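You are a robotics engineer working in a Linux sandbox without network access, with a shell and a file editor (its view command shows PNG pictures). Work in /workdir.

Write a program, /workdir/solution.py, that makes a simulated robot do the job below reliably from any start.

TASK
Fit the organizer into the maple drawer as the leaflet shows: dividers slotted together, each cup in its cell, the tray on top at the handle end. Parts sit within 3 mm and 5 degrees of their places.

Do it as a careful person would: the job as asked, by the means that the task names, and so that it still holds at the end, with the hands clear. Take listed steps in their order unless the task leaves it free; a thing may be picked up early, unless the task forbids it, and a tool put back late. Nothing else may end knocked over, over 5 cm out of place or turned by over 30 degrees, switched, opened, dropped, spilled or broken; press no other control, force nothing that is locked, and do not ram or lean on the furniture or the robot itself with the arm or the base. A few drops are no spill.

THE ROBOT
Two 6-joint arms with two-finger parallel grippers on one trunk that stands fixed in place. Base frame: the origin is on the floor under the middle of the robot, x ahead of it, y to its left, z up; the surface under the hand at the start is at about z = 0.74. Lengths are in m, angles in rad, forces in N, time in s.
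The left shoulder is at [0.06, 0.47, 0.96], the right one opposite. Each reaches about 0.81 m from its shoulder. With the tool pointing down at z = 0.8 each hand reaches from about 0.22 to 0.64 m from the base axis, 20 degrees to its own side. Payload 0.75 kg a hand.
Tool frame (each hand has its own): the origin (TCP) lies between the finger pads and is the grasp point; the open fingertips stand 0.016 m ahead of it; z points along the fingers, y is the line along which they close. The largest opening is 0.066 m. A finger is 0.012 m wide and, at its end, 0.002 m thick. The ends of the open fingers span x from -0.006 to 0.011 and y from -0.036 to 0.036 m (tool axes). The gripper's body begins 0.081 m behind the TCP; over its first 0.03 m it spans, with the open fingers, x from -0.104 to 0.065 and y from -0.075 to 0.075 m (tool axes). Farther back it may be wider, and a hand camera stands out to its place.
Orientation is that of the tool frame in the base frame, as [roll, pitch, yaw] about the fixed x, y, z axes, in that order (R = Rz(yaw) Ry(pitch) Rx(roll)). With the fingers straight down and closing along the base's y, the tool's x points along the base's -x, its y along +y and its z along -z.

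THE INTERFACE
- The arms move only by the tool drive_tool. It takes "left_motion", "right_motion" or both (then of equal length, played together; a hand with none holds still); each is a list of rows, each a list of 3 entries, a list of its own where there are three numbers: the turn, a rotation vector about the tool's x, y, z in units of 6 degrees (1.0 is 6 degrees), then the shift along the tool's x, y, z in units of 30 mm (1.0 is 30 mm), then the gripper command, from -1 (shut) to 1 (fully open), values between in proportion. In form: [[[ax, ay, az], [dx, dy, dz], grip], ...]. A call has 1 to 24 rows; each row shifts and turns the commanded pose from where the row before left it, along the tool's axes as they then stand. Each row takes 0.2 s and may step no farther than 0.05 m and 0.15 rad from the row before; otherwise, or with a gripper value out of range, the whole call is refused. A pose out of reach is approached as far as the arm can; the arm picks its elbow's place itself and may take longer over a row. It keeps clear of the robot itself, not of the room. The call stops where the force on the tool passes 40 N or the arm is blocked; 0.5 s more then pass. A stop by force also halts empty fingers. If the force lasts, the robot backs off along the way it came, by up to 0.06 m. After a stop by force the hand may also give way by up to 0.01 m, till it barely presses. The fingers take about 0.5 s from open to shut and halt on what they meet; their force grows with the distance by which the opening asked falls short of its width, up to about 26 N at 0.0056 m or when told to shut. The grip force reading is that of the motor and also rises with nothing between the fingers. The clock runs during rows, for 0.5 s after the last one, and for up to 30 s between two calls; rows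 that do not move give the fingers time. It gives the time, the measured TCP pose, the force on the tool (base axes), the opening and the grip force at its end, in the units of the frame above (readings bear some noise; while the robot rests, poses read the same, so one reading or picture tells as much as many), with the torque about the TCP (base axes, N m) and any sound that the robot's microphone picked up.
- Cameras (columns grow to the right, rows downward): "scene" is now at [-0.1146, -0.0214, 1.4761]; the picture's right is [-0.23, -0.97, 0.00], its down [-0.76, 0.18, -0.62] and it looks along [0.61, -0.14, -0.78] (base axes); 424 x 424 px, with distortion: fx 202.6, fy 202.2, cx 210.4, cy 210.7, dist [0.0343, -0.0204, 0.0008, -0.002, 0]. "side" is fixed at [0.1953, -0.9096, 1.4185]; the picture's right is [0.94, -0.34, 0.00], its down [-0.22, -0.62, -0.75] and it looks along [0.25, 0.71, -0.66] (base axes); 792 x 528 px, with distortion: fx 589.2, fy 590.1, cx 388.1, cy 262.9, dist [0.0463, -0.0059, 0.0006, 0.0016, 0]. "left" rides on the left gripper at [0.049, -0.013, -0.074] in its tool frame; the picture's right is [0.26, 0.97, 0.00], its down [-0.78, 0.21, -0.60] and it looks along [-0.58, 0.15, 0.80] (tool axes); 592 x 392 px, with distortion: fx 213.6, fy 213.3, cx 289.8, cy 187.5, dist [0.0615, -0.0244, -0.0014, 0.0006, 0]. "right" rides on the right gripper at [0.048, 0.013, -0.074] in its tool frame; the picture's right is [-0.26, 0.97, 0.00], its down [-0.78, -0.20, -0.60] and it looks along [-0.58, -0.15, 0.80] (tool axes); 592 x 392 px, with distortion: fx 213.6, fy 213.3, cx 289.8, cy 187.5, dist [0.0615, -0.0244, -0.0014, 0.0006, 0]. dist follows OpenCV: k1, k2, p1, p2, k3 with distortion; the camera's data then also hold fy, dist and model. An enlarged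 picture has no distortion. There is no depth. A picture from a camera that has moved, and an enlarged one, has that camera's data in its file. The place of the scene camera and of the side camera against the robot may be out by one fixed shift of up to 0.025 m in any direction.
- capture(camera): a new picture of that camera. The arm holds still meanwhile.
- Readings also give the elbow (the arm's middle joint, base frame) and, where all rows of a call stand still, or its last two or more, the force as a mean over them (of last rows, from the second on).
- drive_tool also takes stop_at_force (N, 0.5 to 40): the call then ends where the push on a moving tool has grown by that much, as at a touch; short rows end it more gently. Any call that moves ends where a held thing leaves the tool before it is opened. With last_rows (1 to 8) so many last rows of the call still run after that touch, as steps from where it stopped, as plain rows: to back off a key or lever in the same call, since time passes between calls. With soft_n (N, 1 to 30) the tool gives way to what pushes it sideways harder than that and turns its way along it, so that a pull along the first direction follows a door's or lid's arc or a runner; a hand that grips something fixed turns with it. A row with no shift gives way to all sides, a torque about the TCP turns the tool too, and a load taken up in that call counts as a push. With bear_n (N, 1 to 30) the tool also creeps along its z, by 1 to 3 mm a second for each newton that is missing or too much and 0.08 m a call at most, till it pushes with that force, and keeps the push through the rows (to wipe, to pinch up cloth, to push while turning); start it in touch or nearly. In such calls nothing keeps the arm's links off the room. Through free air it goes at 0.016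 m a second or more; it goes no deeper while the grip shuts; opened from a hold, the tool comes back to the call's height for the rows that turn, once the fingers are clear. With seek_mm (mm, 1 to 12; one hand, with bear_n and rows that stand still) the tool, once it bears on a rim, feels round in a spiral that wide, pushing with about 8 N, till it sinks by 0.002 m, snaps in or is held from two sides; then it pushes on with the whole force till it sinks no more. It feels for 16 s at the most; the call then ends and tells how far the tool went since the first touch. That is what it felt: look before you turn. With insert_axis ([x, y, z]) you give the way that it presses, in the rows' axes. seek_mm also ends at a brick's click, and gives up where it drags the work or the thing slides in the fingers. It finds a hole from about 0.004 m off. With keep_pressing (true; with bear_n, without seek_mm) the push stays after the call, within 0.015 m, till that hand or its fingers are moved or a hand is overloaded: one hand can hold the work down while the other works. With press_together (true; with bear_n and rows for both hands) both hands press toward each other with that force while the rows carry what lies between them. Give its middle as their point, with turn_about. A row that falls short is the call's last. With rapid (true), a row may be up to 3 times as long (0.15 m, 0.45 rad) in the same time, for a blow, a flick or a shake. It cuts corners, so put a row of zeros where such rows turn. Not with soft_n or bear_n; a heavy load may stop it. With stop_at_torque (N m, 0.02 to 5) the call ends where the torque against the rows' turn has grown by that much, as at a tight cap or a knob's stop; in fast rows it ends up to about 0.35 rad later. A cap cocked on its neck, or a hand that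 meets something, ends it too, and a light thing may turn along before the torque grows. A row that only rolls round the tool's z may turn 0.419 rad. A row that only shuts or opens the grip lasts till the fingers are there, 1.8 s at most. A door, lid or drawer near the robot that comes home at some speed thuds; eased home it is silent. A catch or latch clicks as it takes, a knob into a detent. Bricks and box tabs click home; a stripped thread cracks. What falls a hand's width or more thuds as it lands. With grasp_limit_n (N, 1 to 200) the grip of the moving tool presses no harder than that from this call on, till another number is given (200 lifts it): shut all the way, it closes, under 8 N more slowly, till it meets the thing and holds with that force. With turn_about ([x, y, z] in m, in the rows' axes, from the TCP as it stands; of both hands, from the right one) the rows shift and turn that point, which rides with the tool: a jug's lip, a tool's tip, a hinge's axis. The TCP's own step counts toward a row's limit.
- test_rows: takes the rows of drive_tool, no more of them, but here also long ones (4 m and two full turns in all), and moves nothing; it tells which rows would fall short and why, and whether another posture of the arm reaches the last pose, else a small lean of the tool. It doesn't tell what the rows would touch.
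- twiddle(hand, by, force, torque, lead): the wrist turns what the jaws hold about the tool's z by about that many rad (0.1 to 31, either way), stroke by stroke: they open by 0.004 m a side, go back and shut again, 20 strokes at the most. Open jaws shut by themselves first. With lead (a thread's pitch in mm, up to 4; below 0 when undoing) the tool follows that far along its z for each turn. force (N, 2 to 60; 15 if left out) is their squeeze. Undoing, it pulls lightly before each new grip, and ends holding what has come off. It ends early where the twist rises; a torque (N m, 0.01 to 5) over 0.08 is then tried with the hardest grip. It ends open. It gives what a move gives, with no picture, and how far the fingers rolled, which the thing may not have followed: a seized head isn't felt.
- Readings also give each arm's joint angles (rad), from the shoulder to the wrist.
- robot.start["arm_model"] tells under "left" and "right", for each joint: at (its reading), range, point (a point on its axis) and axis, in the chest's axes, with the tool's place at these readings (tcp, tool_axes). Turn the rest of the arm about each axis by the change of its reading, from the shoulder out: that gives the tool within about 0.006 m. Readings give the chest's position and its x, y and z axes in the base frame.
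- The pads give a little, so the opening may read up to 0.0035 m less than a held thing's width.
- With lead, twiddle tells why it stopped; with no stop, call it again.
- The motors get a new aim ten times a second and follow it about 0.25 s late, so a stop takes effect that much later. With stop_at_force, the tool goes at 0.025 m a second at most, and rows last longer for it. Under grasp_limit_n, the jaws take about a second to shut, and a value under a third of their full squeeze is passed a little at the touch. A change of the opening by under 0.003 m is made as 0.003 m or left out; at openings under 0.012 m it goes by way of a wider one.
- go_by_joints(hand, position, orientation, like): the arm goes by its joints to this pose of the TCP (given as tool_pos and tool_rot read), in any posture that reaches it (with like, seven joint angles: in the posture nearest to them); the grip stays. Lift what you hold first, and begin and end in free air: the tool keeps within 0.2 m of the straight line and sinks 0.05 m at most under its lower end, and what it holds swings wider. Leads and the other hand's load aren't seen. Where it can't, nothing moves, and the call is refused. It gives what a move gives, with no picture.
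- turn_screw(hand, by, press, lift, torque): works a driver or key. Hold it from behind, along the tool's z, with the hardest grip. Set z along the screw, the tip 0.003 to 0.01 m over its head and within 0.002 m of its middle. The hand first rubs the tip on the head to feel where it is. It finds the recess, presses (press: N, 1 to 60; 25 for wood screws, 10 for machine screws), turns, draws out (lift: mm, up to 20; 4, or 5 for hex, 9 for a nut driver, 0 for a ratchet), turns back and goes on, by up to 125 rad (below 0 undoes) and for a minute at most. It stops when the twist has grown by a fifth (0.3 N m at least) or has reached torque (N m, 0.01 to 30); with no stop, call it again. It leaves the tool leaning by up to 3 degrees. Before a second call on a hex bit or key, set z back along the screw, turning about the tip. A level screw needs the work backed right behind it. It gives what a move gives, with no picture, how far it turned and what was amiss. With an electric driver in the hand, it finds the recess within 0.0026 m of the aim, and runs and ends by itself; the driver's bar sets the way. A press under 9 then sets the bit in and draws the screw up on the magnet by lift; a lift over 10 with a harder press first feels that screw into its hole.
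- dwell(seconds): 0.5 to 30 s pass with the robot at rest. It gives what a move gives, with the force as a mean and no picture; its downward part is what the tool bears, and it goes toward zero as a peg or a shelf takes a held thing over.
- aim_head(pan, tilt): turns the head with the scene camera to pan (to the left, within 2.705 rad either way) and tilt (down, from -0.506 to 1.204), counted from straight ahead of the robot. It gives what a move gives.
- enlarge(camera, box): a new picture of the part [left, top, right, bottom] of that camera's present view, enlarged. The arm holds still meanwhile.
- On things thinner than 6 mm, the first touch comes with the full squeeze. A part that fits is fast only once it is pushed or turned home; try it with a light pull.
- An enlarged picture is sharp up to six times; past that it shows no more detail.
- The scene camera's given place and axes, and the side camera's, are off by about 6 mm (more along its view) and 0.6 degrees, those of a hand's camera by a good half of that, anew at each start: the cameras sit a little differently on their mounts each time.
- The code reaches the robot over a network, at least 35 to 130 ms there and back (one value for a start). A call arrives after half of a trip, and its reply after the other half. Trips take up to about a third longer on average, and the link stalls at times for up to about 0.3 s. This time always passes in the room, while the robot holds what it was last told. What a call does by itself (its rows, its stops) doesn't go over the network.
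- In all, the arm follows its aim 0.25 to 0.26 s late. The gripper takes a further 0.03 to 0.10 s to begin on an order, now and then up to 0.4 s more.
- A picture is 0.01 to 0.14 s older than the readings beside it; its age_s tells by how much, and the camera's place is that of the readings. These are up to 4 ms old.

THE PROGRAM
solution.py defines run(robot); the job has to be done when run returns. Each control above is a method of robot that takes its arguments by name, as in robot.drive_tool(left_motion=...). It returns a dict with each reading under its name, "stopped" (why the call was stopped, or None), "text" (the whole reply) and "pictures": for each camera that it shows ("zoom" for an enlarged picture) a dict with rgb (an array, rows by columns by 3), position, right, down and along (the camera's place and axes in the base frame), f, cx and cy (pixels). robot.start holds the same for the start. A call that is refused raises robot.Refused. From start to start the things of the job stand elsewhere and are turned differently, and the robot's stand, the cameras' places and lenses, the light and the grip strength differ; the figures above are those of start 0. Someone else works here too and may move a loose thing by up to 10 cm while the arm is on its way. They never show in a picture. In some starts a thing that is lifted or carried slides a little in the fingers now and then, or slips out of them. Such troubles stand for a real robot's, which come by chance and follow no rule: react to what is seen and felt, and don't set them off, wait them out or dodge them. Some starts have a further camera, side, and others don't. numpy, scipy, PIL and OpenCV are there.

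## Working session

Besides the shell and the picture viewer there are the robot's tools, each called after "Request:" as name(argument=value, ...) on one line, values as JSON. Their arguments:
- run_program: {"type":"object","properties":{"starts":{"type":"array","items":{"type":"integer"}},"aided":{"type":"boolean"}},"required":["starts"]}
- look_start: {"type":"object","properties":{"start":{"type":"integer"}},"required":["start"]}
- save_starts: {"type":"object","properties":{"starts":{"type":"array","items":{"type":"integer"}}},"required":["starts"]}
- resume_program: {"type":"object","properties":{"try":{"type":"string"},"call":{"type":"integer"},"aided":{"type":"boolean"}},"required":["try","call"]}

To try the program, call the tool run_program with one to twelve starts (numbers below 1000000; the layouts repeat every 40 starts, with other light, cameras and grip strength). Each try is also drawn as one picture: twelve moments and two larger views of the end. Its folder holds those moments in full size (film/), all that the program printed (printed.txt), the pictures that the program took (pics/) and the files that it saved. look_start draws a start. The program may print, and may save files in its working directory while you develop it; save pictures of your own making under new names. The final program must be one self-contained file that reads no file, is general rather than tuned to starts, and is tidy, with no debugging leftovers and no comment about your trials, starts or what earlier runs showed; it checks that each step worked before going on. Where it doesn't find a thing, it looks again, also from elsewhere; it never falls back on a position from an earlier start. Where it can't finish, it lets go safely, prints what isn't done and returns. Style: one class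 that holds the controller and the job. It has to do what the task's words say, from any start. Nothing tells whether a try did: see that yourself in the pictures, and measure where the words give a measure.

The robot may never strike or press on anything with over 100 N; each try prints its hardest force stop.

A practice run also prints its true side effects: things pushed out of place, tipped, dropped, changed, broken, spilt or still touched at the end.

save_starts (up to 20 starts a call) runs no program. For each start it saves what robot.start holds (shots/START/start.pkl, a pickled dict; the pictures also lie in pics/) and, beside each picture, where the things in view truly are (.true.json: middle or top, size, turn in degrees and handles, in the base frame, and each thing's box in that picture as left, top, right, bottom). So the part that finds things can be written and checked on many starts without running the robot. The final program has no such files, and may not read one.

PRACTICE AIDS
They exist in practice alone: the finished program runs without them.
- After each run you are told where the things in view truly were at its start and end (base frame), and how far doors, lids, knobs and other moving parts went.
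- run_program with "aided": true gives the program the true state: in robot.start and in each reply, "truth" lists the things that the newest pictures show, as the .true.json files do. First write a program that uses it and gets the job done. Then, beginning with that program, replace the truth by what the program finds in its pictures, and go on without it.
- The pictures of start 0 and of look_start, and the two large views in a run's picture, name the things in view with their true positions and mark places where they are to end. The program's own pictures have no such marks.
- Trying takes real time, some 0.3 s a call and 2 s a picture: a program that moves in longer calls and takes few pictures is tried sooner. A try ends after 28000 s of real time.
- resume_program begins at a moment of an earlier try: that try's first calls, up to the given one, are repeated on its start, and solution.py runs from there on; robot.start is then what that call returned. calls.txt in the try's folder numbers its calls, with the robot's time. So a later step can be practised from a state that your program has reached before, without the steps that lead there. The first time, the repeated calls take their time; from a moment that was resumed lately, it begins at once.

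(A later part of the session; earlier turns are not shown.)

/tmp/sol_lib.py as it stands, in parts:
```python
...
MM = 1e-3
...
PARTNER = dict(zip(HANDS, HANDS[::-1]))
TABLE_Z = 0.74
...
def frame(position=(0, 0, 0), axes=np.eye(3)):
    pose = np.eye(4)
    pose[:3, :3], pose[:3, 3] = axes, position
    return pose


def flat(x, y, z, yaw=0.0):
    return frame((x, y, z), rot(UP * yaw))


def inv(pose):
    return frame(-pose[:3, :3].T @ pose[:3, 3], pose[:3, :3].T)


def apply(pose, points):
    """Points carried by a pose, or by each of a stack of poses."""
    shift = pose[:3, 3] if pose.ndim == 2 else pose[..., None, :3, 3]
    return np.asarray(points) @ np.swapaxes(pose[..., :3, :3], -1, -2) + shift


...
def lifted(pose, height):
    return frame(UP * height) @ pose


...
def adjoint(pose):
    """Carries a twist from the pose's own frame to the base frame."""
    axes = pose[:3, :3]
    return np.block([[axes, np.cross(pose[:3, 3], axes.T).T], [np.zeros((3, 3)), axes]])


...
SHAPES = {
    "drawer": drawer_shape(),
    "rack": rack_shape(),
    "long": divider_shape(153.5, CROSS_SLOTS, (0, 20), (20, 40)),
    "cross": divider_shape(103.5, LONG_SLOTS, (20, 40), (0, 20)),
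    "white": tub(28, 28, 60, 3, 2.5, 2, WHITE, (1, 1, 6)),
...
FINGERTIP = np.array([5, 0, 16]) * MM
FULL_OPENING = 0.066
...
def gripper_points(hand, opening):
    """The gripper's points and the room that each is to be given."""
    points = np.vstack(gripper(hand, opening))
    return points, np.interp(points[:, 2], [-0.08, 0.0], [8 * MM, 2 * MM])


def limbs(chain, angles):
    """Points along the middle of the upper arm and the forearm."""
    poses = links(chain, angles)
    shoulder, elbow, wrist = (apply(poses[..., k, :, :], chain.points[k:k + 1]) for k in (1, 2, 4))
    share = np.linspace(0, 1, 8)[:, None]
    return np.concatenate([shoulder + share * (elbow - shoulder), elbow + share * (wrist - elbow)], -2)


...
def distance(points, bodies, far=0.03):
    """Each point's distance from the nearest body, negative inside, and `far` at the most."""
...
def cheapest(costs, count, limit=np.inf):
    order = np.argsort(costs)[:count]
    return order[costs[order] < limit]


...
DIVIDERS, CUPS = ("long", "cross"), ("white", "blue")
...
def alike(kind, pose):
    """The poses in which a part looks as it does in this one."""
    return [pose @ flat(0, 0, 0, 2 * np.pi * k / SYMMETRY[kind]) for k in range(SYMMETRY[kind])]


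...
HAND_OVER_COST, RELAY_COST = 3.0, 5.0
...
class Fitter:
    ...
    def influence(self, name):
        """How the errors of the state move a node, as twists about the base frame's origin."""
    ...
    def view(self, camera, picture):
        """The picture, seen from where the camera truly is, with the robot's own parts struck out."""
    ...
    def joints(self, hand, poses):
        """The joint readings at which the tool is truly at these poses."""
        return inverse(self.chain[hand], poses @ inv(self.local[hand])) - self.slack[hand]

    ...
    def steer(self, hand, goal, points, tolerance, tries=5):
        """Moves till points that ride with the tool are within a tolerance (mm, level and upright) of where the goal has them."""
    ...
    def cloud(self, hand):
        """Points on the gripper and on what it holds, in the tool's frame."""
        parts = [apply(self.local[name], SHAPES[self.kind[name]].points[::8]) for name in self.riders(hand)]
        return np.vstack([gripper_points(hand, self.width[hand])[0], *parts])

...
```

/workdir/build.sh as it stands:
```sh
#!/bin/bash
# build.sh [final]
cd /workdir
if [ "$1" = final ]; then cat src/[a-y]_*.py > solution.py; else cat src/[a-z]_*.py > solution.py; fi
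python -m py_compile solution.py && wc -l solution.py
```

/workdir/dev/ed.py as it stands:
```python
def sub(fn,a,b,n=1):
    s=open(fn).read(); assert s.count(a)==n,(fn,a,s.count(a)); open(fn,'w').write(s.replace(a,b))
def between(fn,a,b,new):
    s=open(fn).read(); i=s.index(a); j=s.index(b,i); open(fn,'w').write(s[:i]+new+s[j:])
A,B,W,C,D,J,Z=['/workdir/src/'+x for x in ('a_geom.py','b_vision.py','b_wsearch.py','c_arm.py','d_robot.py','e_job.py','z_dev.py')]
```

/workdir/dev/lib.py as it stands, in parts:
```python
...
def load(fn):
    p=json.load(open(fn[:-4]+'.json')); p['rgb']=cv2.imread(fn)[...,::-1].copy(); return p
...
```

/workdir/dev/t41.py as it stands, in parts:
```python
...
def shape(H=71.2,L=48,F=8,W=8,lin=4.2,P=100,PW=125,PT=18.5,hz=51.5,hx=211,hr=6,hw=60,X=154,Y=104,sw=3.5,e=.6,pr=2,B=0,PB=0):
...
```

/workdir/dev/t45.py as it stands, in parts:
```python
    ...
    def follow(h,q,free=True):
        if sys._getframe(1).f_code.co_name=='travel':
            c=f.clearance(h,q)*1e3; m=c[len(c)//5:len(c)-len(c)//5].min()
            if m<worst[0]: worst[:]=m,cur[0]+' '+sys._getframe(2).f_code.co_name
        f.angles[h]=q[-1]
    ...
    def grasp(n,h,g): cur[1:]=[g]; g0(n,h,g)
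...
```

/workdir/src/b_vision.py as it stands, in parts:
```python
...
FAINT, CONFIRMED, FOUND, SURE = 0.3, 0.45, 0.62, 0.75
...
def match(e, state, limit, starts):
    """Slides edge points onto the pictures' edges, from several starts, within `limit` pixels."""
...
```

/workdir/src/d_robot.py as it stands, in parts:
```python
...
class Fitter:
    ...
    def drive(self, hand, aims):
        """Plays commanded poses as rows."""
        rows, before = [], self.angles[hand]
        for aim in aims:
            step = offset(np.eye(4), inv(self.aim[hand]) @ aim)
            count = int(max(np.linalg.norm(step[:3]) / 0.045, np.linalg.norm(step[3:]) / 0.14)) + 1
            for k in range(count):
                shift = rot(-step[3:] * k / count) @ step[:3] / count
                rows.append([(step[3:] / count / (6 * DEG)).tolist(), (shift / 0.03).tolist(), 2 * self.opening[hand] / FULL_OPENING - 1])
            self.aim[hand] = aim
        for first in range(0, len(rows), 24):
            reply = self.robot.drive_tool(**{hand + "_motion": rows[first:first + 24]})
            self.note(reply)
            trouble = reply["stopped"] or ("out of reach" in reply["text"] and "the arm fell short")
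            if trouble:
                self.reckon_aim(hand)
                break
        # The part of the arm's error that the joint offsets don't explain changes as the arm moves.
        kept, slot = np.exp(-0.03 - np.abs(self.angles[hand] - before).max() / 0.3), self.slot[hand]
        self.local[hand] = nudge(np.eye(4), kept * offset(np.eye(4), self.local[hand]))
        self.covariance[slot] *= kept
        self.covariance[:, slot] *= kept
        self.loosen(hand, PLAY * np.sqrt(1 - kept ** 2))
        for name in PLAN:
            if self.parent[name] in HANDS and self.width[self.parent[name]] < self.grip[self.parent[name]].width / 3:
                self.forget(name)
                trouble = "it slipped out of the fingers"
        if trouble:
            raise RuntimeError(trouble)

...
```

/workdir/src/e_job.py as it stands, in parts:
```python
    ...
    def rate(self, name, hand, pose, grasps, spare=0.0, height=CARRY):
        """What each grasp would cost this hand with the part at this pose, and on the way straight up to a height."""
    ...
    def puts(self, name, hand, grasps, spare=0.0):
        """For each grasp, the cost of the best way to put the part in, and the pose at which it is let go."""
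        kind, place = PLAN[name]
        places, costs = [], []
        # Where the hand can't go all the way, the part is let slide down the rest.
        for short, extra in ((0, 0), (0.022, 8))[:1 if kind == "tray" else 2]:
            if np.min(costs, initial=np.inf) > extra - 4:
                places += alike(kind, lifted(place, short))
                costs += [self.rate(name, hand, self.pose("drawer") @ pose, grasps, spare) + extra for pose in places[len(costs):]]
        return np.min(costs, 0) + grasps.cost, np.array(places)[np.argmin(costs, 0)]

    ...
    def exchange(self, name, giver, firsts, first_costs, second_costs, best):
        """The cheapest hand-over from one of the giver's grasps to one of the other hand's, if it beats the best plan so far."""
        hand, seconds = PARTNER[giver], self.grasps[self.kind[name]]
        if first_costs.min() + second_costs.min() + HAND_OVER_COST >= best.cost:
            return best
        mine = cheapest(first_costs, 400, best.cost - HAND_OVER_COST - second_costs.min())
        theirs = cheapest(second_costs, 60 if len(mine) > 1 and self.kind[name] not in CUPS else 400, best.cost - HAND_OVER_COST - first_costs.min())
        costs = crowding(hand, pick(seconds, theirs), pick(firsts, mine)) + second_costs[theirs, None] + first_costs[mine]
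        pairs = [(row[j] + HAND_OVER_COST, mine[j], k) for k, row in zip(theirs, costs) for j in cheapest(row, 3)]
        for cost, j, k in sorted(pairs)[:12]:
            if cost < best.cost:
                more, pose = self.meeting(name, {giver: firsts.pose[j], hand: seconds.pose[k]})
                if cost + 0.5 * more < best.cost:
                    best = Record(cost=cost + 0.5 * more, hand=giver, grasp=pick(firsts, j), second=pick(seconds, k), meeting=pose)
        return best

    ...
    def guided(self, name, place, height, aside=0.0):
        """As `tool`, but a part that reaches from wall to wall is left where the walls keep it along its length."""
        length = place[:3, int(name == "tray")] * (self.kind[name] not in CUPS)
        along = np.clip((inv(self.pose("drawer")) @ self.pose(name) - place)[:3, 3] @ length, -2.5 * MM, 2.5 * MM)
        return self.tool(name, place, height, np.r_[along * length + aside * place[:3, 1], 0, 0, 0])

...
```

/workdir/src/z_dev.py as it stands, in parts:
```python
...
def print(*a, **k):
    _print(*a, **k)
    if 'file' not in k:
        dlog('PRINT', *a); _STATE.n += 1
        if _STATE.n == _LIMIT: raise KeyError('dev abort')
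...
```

```bash
cd /workdir && cat > /tmp/leaf.py <<'E'
import pickle, json, numpy as np, cv2, glob
tiles=[]
for s in range(40):
    d=pickle.load(open(f'shots/{s}/start.pkl','rb'))
    if 'side' not in d['pictures']: continue
    p=d['pictures']['side']
    T=json.load(open(f'shots/{s}/pics/000_side.true.json'))['things']
    dr=[t for t in T if 'drawer' in t['name']]
    if not dr: continue
    c=np.array(dr[0]['centre'])+[0.27,0,0.06]
    R=np.array([p['right'],p['down'],p['along']]); l=R@(c-p['position'])
    u=np.array([p['cx'],p['cy']])+p['f']*l[:2]/l[2]
    im=cv2.copyMakeBorder(np.ascontiguousarray(p['rgb'][...,::-1]),200,200,200,200,0)
    h=int(0.2*p['f']/l[2]); x,y=(u+200).astype(int)
    t=cv2.resize(im[y-h:y+h,x-h:x+h],(380,380),interpolation=cv2.INTER_CUBIC)
    cv2.putText(t,str(s),(5,25),0,0.8,(0,0,255),2); tiles.append(t)
print(len(tiles))
while len(tiles)%5: tiles.append(np.zeros_like(tiles[0]))
cv2.imwrite('v/leaves.png',np.vstack([np.hstack(tiles[i:i+5]) for i in range(0,len(tiles),5)]))
E
python /tmp/leaf.py
```

```text
40
```

View /workdir/v/leaves.png

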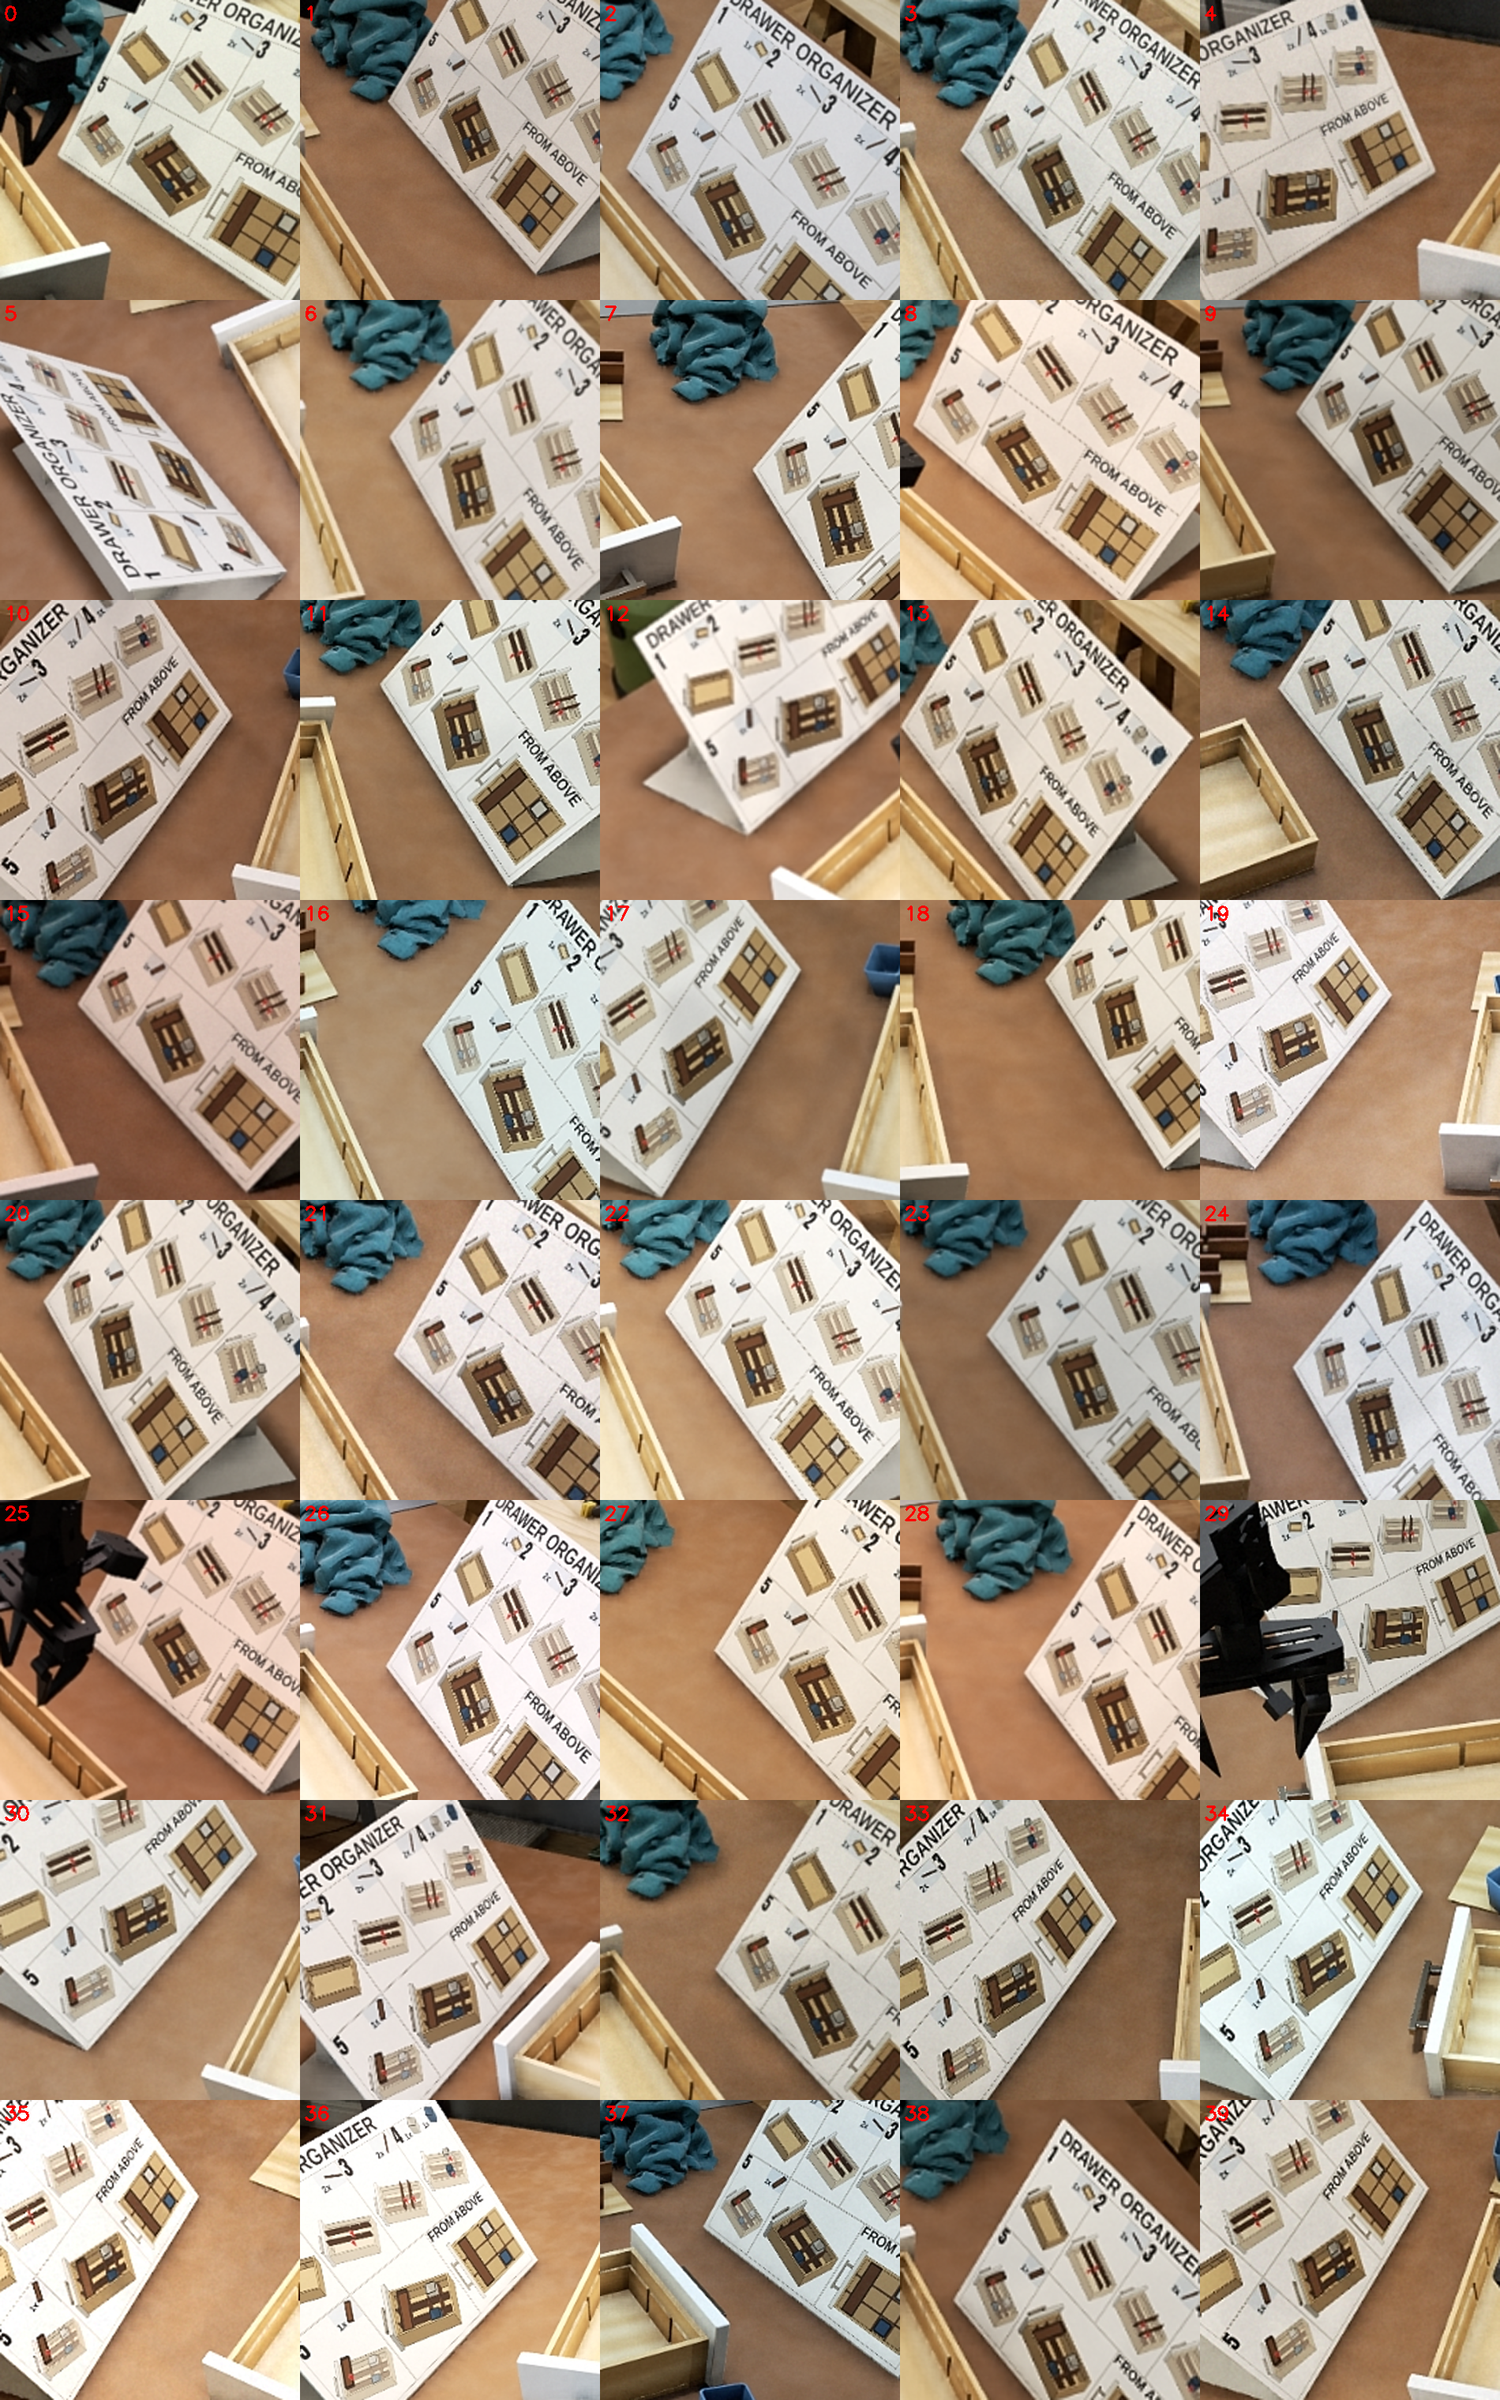

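```bash
cd /workdir && awk '{ if (length($0) > 130) print FILENAME":"FNR": "length($0)": "$0 }' src/[a-y]_*.py; python - <<'E'
import ast,collections,re
src=open('solution.py').read()
t=ast.parse(src)
names=collections.Counter(re.findall(r'[A-Za-z_][A-Za-z_0-9]*',src))
for n in ast.walk(t):
    if isinstance(n,(ast.FunctionDef,ast.ClassDef)) and names[n.name]<2: print('unused def',n.name)
    if isinstance(n,ast.Name) and isinstance(n.ctx,ast.Store) and names[n.id]<2: print('unused name',n.id)
    if isinstance(n,ast.alias) and names[n.asname or n.name]<2: print('unused import',n.name)
for f in ast.walk(t):
    if isinstance(f,ast.FunctionDef):
        st={n.id for n in ast.walk(f) if isinstance(n,ast.Name) and isinstance(n.ctx,ast.Store)}|{a.arg for a in f.args.args}
        ld={n.id for n in ast.walk(f) if isinstance(n,ast.Name) and isinstance(n.ctx,ast.Load)}
        u=st-ld-{'_','self'}
        if u: print(f.name,u)
E
```

```text
src/a_geom.py:132: 146:             keep = np.isin(filled, 1 if filleted else (1, 3)) & (points[:, a] > low[:, a].min() + trim) & (points[:, a] < high[:, a].max() - trim)
src/a_geom.py:165: 136:     front = [((-180.5, -162), (-125, 125), (0, 100), WHITE, (2.2, 2.2, 2.2)), ((-217, -205), (-60, 60), (45.5, 57.5), WHITE, (6, 6, 6))]
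src/b_vision.py:170: 134:                 pull = np.c_[e.normal * view.f, -(e.normal * (e.pixel - view.centre)).sum(1)] / e.depth[:, None] @ view.pose[:3, :3].T
src/b_vision.py:202: 143:             trust = good / (0.16 + np.bincount(edge, good)[edge] / 2 * (0.06 + e.noise)) * ((shown > CONFIRMED * count) | (count < 10))[e.pair]
src/b_vision.py:216: 141:         results = sorted((result for e, state in sights if e for result in match(e, state, limit, starts)), key=lambda result: -result.merit)
src/b_wsearch.py:39: 136:     cells = [(low + high + span * np.arange(1 - count, count, 2)) / 2 for low, high in area for count in [np.ceil((high - low) / span)]]
src/c_arm.py:67: 143:     cost = (np.maximum(1.0 - angles[..., 2], 0) / 0.35) ** 2 + 0.3 * angles[..., 3] ** 2 + 4 * np.maximum(np.abs(angles[..., 5]) - 2.6, 0) ** 2
src/c_arm.py:123: 139:         back, lows, highs = inv(pose).astype(np.float32), shape.low[..., None].astype(np.float32), shape.high[..., None].astype(np.float32)
src/c_arm.py:170: 131:         free = distance(apply(poses, gripper_points("left", opening * MM)[0]), [(SHAPES[kind], np.eye(4))], 4 * MM).min(1) > 3 * MM
src/c_arm.py:172: 133:         cost = (leans / 40) ** 2 + (lever * MM) ** 2 + 0.5 * (width < 5) + 3 * (side[2] < 0.5) + 1.5 * (kind in CUPS and tip[2] > 48)
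src/c_arm.py:179: 134:     clouds = np.array([apply(pose, gripper_points(PARTNER[hand], opening)[0][::3]) for pose, opening in zip(many.pose, many.opening)])
src/d_robot.py:171: 133:                 pieces += [(limb[:, None] + ball).reshape(-1, 3) for limb in np.split(limbs(self.chain[hand], self.angles[hand]), 2)]
src/d_robot.py:185: 132:             slope = np.vstack([adjoint(frame(-self.pose(name)[:3, 3])) @ (self.influence(name) - self.influence(camera + " camera"))
src/d_robot.py:286: 138:                 rows.append([(step[3:] / count / (6 * DEG)).tolist(), (shift / 0.03).tolist(), 2 * self.opening[hand] / FULL_OPENING - 1])
src/d_robot.py:355: 134:         for theirs, room in ((apply(self.pose(other), self.cloud(other)), 0.0), (limbs(self.chain[other], self.angles[other]), 0.06)):
src/e_job.py:119: 131:                 costs += [self.rate(name, hand, self.pose("drawer") @ pose, grasps, spare) + extra for pose in places[len(costs):]]
src/e_job.py:144: 149:         theirs = cheapest(second_costs, 60 if len(mine) > 1 and self.kind[name] not in CUPS else 400, best.cost - HAND_OVER_COST - first_costs.min())
src/e_job.py:151: 131:                     best = Record(cost=cost + 0.5 * more, hand=giver, grasp=pick(firsts, j), second=pick(seconds, k), meeting=pose)
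src/e_job.py:244: 136:             self.steer(hand, self.pose(name) @ grasp.pose @ frame((0, 0, -back)), apply(self.pose(hand), FINGERTIP[None]), tolerance, 3)
src/e_job.py:272: 134:             guesses = [partial(self.slip, name, 8, slide, swing) for slide in (0, -0.03, 0.03) for swing in (0, -0.4, 0.4, -0.8, 0.8)]
src/e_job.py:310: 131:         self.follow(hand, self.joints(hand, np.array([self.guided(name, place, *row) for row in zip(heights, sways)])), free=False)
src/e_job.py:428: 148:         places = [flat(x, y, TABLE_Z + 3 * MM, yaw * np.pi / 4) for x in (0.38, 0.46, 0.54) for y in np.arange(-0.6, 0.5, 0.05) for yaw in range(8)]
unused def run
unused def __init__
```

```bash
cd /workdir && python - <<'E'
import sys; sys.path.insert(0,'dev')
from ed import *
sub(A,'''            keep = np.isin(filled, 1 if filleted else (1, 3)) & (points[:, a] > low[:, a].min() + trim) & (points[:, a] < high[:, a].max() - trim)
''','''            straight = (points[:, a] > low[:, a].min() + trim) & (points[:, a] < high[:, a].max() - trim)
            keep = straight & np.isin(filled, 1 if filleted else (1, 3))
''')
sub(A,'''WHITE, (2.2, 2.2, 2.2)), ((-217''','''WHITE, (2.2, 2.2, 2.2)),
             ((-217''')
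sub(B,'''                pull = np.c_[e.normal * view.f, -(e.normal * (e.pixel - view.centre)).sum(1)] / e.depth[:, None] @ view.pose[:3, :3].T
''','''                pull = np.c_[e.normal * view.f, -(e.normal * (e.pixel - view.centre)).sum(1)]
                pull = pull / e.depth[:, None] @ view.pose[:3, :3].T
''')
sub(B,'''            trust = good / (0.16 + np.bincount(edge, good)[edge] / 2 * (0.06 + e.noise)) * ((shown > CONFIRMED * count) | (count < 10))[e.pair]
''','''            trust = good / (0.16 + np.bincount(edge, good)[edge] / 2 * (0.06 + e.noise))
            trust *= ((shown > CONFIRMED * count) | (count < 10))[e.pair]
''')
sub(B,'''        results = sorted((result for e, state in sights if e for result in match(e, state, limit, starts)), key=lambda result: -result.merit)
''','''        results = [result for e, state in sights if e for result in match(e, state, limit, starts)]
        results.sort(key=lambda result: -result.merit)
''')
sub(W,'''    cells = [(low + high + span * np.arange(1 - count, count, 2)) / 2 for low, high in area for count in [np.ceil((high - low) / span)]]
''','''    counts = np.ceil(np.ptp(area, axis=1) / span)
    cells = [(low + high + span * np.arange(1 - count, count, 2)) / 2 for (low, high), count in zip(area, counts)]
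''')
sub(C,'''    cost = (np.maximum(1.0 - angles[..., 2], 0) / 0.35) ** 2 + 0.3 * angles[..., 3] ** 2 + 4 * np.maximum(np.abs(angles[..., 5]) - 2.6, 0) ** 2
''','''    elbow, forearm, roll = angles[..., 2], angles[..., 3], angles[..., 5]
    cost = (np.maximum(1.0 - elbow, 0) / 0.35) ** 2 + 0.3 * forearm ** 2 + 4 * np.maximum(np.abs(roll) - 2.6, 0) ** 2
''')
sub(C,'''        back, lows, highs = inv(pose).astype(np.float32), shape.low[..., None].astype(np.float32), shape.high[..., None].astype(np.float32)
''','''        back, lows, highs = map(np.float32, (inv(pose), shape.low[..., None], shape.high[..., None]))
''')
sub(C,'''        free = distance(apply(poses, gripper_points("left", opening * MM)[0]), [(SHAPES[kind], np.eye(4))], 4 * MM).min(1) > 3 * MM
''','''        points = apply(poses, gripper_points("left", opening * MM)[0])
        free = distance(points, [(SHAPES[kind], np.eye(4))], 4 * MM).min(1) > 3 * MM
''')
sub(C,'''        cost = (leans / 40) ** 2 + (lever * MM) ** 2 + 0.5 * (width < 5) + 3 * (side[2] < 0.5) + 1.5 * (kind in CUPS and tip[2] > 48)
''','''        cost = (leans / 40) ** 2 + (lever * MM) ** 2
        cost += 0.5 * (width < 5) + 3 * (side[2] < 0.5) + 1.5 * (kind in CUPS and tip[2] > 48)
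''')
sub(C,'''    clouds = np.array([apply(pose, gripper_points(PARTNER[hand], opening)[0][::3]) for pose, opening in zip(many.pose, many.opening)])
''','''    clouds = np.array([apply(pose, gripper_points(PARTNER[hand], opening)[0][::3])
                       for pose, opening in zip(many.pose, many.opening)])
''')
sub(D,'''                pieces += [(limb[:, None] + ball).reshape(-1, 3) for limb in np.split(limbs(self.chain[hand], self.angles[hand]), 2)]
''','''                arm = np.split(limbs(self.chain[hand], self.angles[hand]), 2)
                pieces += [(limb[:, None] + ball).reshape(-1, 3) for limb in arm]
''')
sub(D,'''            slope = np.vstack([adjoint(frame(-self.pose(name)[:3, 3])) @ (self.influence(name) - self.influence(camera + " camera"))
                               for camera in views for name in names])
''','''            slope = np.vstack([adjoint(frame(-self.pose(name)[:3, 3]))
                               @ (self.influence(name) - self.influence(camera + " camera"))
                               for camera in views for name in names])
''')
sub(D,'''        rows, before = [], self.angles[hand]
''','''        rows, before, grip = [], self.angles[hand], 2 * self.opening[hand] / FULL_OPENING - 1
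''')
sub(D,'(shift / 0.03).tolist(), 2 * self.opening[hand] / FULL_OPENING - 1])','(shift / 0.03).tolist(), grip])')
sub(D,'''        for theirs, room in ((apply(self.pose(other), self.cloud(other)), 0.0), (limbs(self.chain[other], self.angles[other]), 0.06)):
''','''        for theirs, room in ((apply(self.pose(other), self.cloud(other)), 0.0),
                             (limbs(self.chain[other], self.angles[other]), 0.06)):
''')
sub(J,'''                places += alike(kind, lifted(place, short))
                costs += [self.rate(name, hand, self.pose("drawer") @ pose, grasps, spare) + extra for pose in places[len(costs):]]
''','''                for pose in alike(kind, lifted(place, short)):
                    places.append(pose)
                    costs.append(self.rate(name, hand, self.pose("drawer") @ pose, grasps, spare) + extra)
''')
sub(J,'''        theirs = cheapest(second_costs, 60 if len(mine) > 1 and self.kind[name] not in CUPS else 400, best.cost - HAND_OVER_COST - first_costs.min())
''','''        count = 60 if len(mine) > 1 and self.kind[name] not in CUPS else 400
        theirs = cheapest(second_costs, count, best.cost - HAND_OVER_COST - first_costs.min())
''')
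sub(J,'''                if cost + 0.5 * more < best.cost:
                    best = Record(cost=cost + 0.5 * more, hand''','''                cost += 0.5 * more
                if cost < best.cost:
                    best = Record(cost=cost, hand''')
sub(J,'''            self.steer(hand, self.pose(name) @ grasp.pose @ frame((0, 0, -back)), apply(self.pose(hand), FINGERTIP[None]), tolerance, 3)
''','''            goal = self.pose(name) @ grasp.pose @ frame((0, 0, -back))
            self.steer(hand, goal, apply(self.pose(hand), FINGERTIP[None]), tolerance, 3)
''')
sub(J,'''            guesses = [partial(self.slip, name, 8, slide, swing) for slide in (0, -0.03, 0.03) for swing in (0, -0.4, 0.4, -0.8, 0.8)]
''','''            guesses = [partial(self.slip, name, 8, *slip) for slip in product((0, -0.03, 0.03), (0, -0.4, 0.4, -0.8, 0.8))]
''')
sub(J,'''        self.follow(hand, self.joints(hand, np.array([self.guided(name, place, *row) for row in zip(heights, sways)])), free=False)
''','''        poses = np.array([self.guided(name, place, *row) for row in zip(heights, sways)])
        self.follow(hand, self.joints(hand, poses), free=False)
''')
sub(J,'''        places = [flat(x, y, TABLE_Z + 3 * MM, yaw * np.pi / 4) for x in (0.38, 0.46, 0.54) for y in np.arange(-0.6, 0.5, 0.05) for yaw in range(8)]
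''','''        grid = product((0.38, 0.46, 0.54), np.arange(-0.6, 0.5, 0.05), np.arange(8) * np.pi / 4)
        places = [flat(x, y, TABLE_Z + 3 * MM, yaw) for x, y, yaw in grid]
''')
E
./build.sh; awk '{ if (length($0) > 130) print FILENAME":"FNR": "length($0)": "$0 }' src/[a-y]_*.py; sed -n 1,60p dev/t45.py
```

```text
1788 solution.py
# whole-job dry run of plans and travels on the true layouts
from lib import *
def dry(s,rng=None):
    f=staged(s); out=[]; worst=[30,'']; cur=['']
    def follow(h,q,free=True):
        if sys._getframe(1).f_code.co_name=='travel':
            c=f.clearance(h,q)*1e3; m=c[len(c)//5:len(c)-len(c)//5].min()
            if m<worst[0]: worst[:]=m,cur[0]+' '+sys._getframe(2).f_code.co_name
        f.angles[h]=q[-1]
    def jaws(h,o): f.opening[h]=o; f.width[h]=o or cur[1].width
    f.follow=follow; f.jaws=jaws; f.confirm=lambda n:np.zeros(6); f.watch=lambda *a:None
    g0=f.grasp
    def grasp(n,h,g): cur[1:]=[g]; g0(n,h,g)
    f.grasp=grasp
    def survey(*a): f.lost.clear()
    f.survey=survey
    def inspect(n): f.attend(f.corners(n).mean(0)); f.set(n,'drawer',f.nearest_place(n),spread(1,1))
    f.inspect=inspect
    for n in PLAN:
        cur[0]=n
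        if rng and 'divider' not in n:
            P=f.pose(n)
            for _ in range(40):
                a=rng.uniform(0,7); r=rng.uniform(.04,.1); Q=flat(P[0,3]+r*np.cos(a),P[1,3]+r*np.sin(a),TABLE_Z+.003,np.arctan2(P[1,0],P[0,0])+rng.uniform(-.3,.3))
                if distance(apply(Q,SHAPES[f.kind[n]].points[::8])+.01*UP,f.obstacles(n)[3:]).min()>.012 and Q[0,3]>.3: f.set(n,None,Q,spread(1,1)); break
        for f.attempt in range(4):
            try: f.install(n); break
            except RuntimeError as e: out.append(f'{n}: {e} {np.round(f.pose(n)[:2,3],2)}')
        else: f.lost.clear(); f.set(n,'drawer',f.pose('drawer')@PLAN[n][1],spread(1,1))
    print(s,'min clear',round(worst[0]),worst[1],out,flush=True)
for s in map(int,sys.argv[2:]): dry(s,np.random.default_rng(s+100*int(sys.argv[1])) if int(sys.argv[1]) else None)
```

```bash
cd /workdir/dev && (timeout 500 python t45.py 0 0 1 2 3 > /tmp/a.txt 2>&1 & timeout 500 python t45.py 0 4 5 6 7 > /tmp/b.txt 2>&1; wait); cat /tmp/a.txt /tmp/b.txt; sed -n 1,30p t40.py
```

```text
0 min clear 25 first cross divider hand_over []
1 min clear 26 second long divider put []
2 min clear 27 second long divider put []
3 min clear 27 first long divider put []
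4 min clear 19 first long divider put []
5 min clear 27 blue cup hand_over []
6 min clear 25 first cross divider hand_over []
7 min clear 26 first long divider retire []
# replay logged looks with the present estimator: t40.py run [calls...]
from lib import *
def replay(R,sn,show=False):
    f=R.f; vars(f).update(deepcopy(sn['pre'])); pics={c:R.pic(p['call']) for c,p in sn['pictures'].items()}; names=sn['names']
    f.close_ups=lambda p: pics; f.attend=lambda *a: None; log=[]
    def m(v,n,r,f=f):
        x=Fitter.measure(f,v,n,r); log.append((x,v,deepcopy(f.local))); return x
    f.measure=m; err=''
    for h in HANDS: f.loosen(h,spread(1,.2))
    f.loosen('drawer',spread(.6,.05))
    n=names[0]; t0=time.time()
    try:
        if n in f.lost or len(pics)==1: return None
        if f.parent[n] in HANDS: f.watch(*names)
        elif len(names)==2 and names[1]=='drawer': f.inspect(n)
        else: f.confirm(names[-1])
    except RuntimeError as e: err=str(e)
    dt=time.time()-t0
    best=[l for l in log if hasattr(l[0],'estimate')][-1]
    def rel(): return inv(f.pose('drawer'))@f.pose(n) if len(names)==2 and names[1]=='drawer' else f.pose(n)
    new=rel(); D1=f.pose('drawer'); h1={h:f.pose(h) for h in HANDS}; cur=f.estimate()
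    vars(f).update(deepcopy(sn['post'])); old=rel(); D0=f.pose('drawer')
    d=offset(np.eye(4),inv(old)@new)/spread(1,1); dd=offset(D0,D1)/spread(1,1); dh=[np.linalg.norm(offset(f.pose(h),h1[h])[:3])*1e3 for h in HANDS]
    f.restore(cur)
    if show:
        ims=[]
        for k,(c,v) in enumerate(best[1].items()):
            sel=best[0].edges.pair//len(names)==k; ims.append(draw(v,Record(edges=pick(best[0].edges,sel),good=best[0].good[sel]),1.5 if v.rgb.shape[1]<700 else 1))
        H=max(i.shape[0] for i in ims); cv2.imwrite(f'/workdir/v/r{sn["call"]}.jpg',np.hstack([cv2.copyMakeBorder(i,0,H-i.shape[0],0,0,0) for i in ims]))
    return Record(d=d,dd=dd,dh=dh,dt=dt,err=err,best=best[0],merits=[round(l[0].merit) for l in log],rel=offset(np.eye(4),inv(f.nearest_place(n))@f.pose(n))/spread(1,1) if n in PLAN else None)
```

```bash
cd /workdir && ./build.sh && cd dev && sed -n 30,60p t40.py && timeout 300 python t40.py 020_start126 2>&1 | tail -15 | cut -c1-200
```

```text
1788 solution.py
    return Record(d=d,dd=dd,dh=dh,dt=dt,err=err,best=best[0],merits=[round(l[0].merit) for l in log],rel=offset(np.eye(4),inv(f.nearest_place(n))@f.pose(n))/spread(1,1) if n in PLAN else None)
def line(sn,r):
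    s=lambda x:' '.join(f'{v:.1f}' for v in x)
    return f"{sn['call']} {''.join(w[0] for w in sn['names'][0].split())}+{len(sn['names'])-1} {r.dt:.1f}s {r.merits} sh {' '.join('/'.join(f'{100*x:.0f}' for x in row) for row in r.best.share.T[:2])} d[{s(r.d)}] D[{s(r.dd[[0,1,5]])}] h[{s(r.dh)}] {r.err}"+(f' rel[{s(r.rel)}]' if r.rel is not None and abs(r.rel[:2]).max()<30 else '')
if __name__=='__main__':
    R=Run(sys.argv[1]); want=list(map(int,sys.argv[2:])); seen=set(); T=0; N=0
    for sn in R.snaps:
        if 'names' not in sn or (want and sn['call'] not in want) or (sn['call'],sn['names'][0]) in seen: continue
        seen.add((sn['call'],sn['names'][0]))
        r=replay(R,sn,bool(want))
        if r is None: continue
        T+=r.dt; N+=1
        if want or r.err or np.abs(r.d).max()>1.2 or np.abs(r.dd).max()>1.2 or max(r.dh)>1.5: print(line(sn,r),flush=True)
    print('looks',N,'time',round(T))
118 fld+1 4.4s [577, 590, 591] sh 93/91/92 93/93/96 d[0.0 3.0 0.9 5.0 -0.1 -0.1] D[0.6 -0.5 0.0] h[0.9 0.6]  rel[-0.4 -0.6 0.6 -0.0 0.0 -0.0]
146 sld+0 0.6s [80, 82] sh 91/60/52 d[-0.2 0.2 -0.1 -0.1 0.2 0.0] D[0.1 0.0 0.0] h[1.0 1.8] 
281 fcd+1 1.3s [283, 285] sh 27/79/56 89/89/81 d[1.2 0.2 -0.1 0.2 -0.2 -0.4] D[0.4 0.1 0.1] h[0.3 0.7]  rel[0.5 -0.3 19.9 -0.1 0.1 -0.3]
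371 scd+1 1.4s [302, 312] sh 0/75/64 88/88/93 d[-3.9 -0.1 0.2 0.0 -0.0 -0.0] D[0.3 -0.1 -0.0] h[0.3 0.4]  rel[-4.6 -0.3 28.9 0.2 -0.2 0.0]
375 scd+1 1.4s [287, 296] sh 0/78/66 85/87/94 d[-5.8 -0.4 0.4 -0.1 0.2 0.3] D[0.2 -0.0 -0.0] h[0.3 0.2]  rel[-8.2 -0.2 20.6 0.4 -0.0 0.1]
looks 93 time 145
```

```bash
cd /workdir && ./build.sh final && cp solution.py final_v1.py && md5sum solution.py
```

```text
1680 solution.py
fade91773f673a46a409c619307c1c55  solution.py
```

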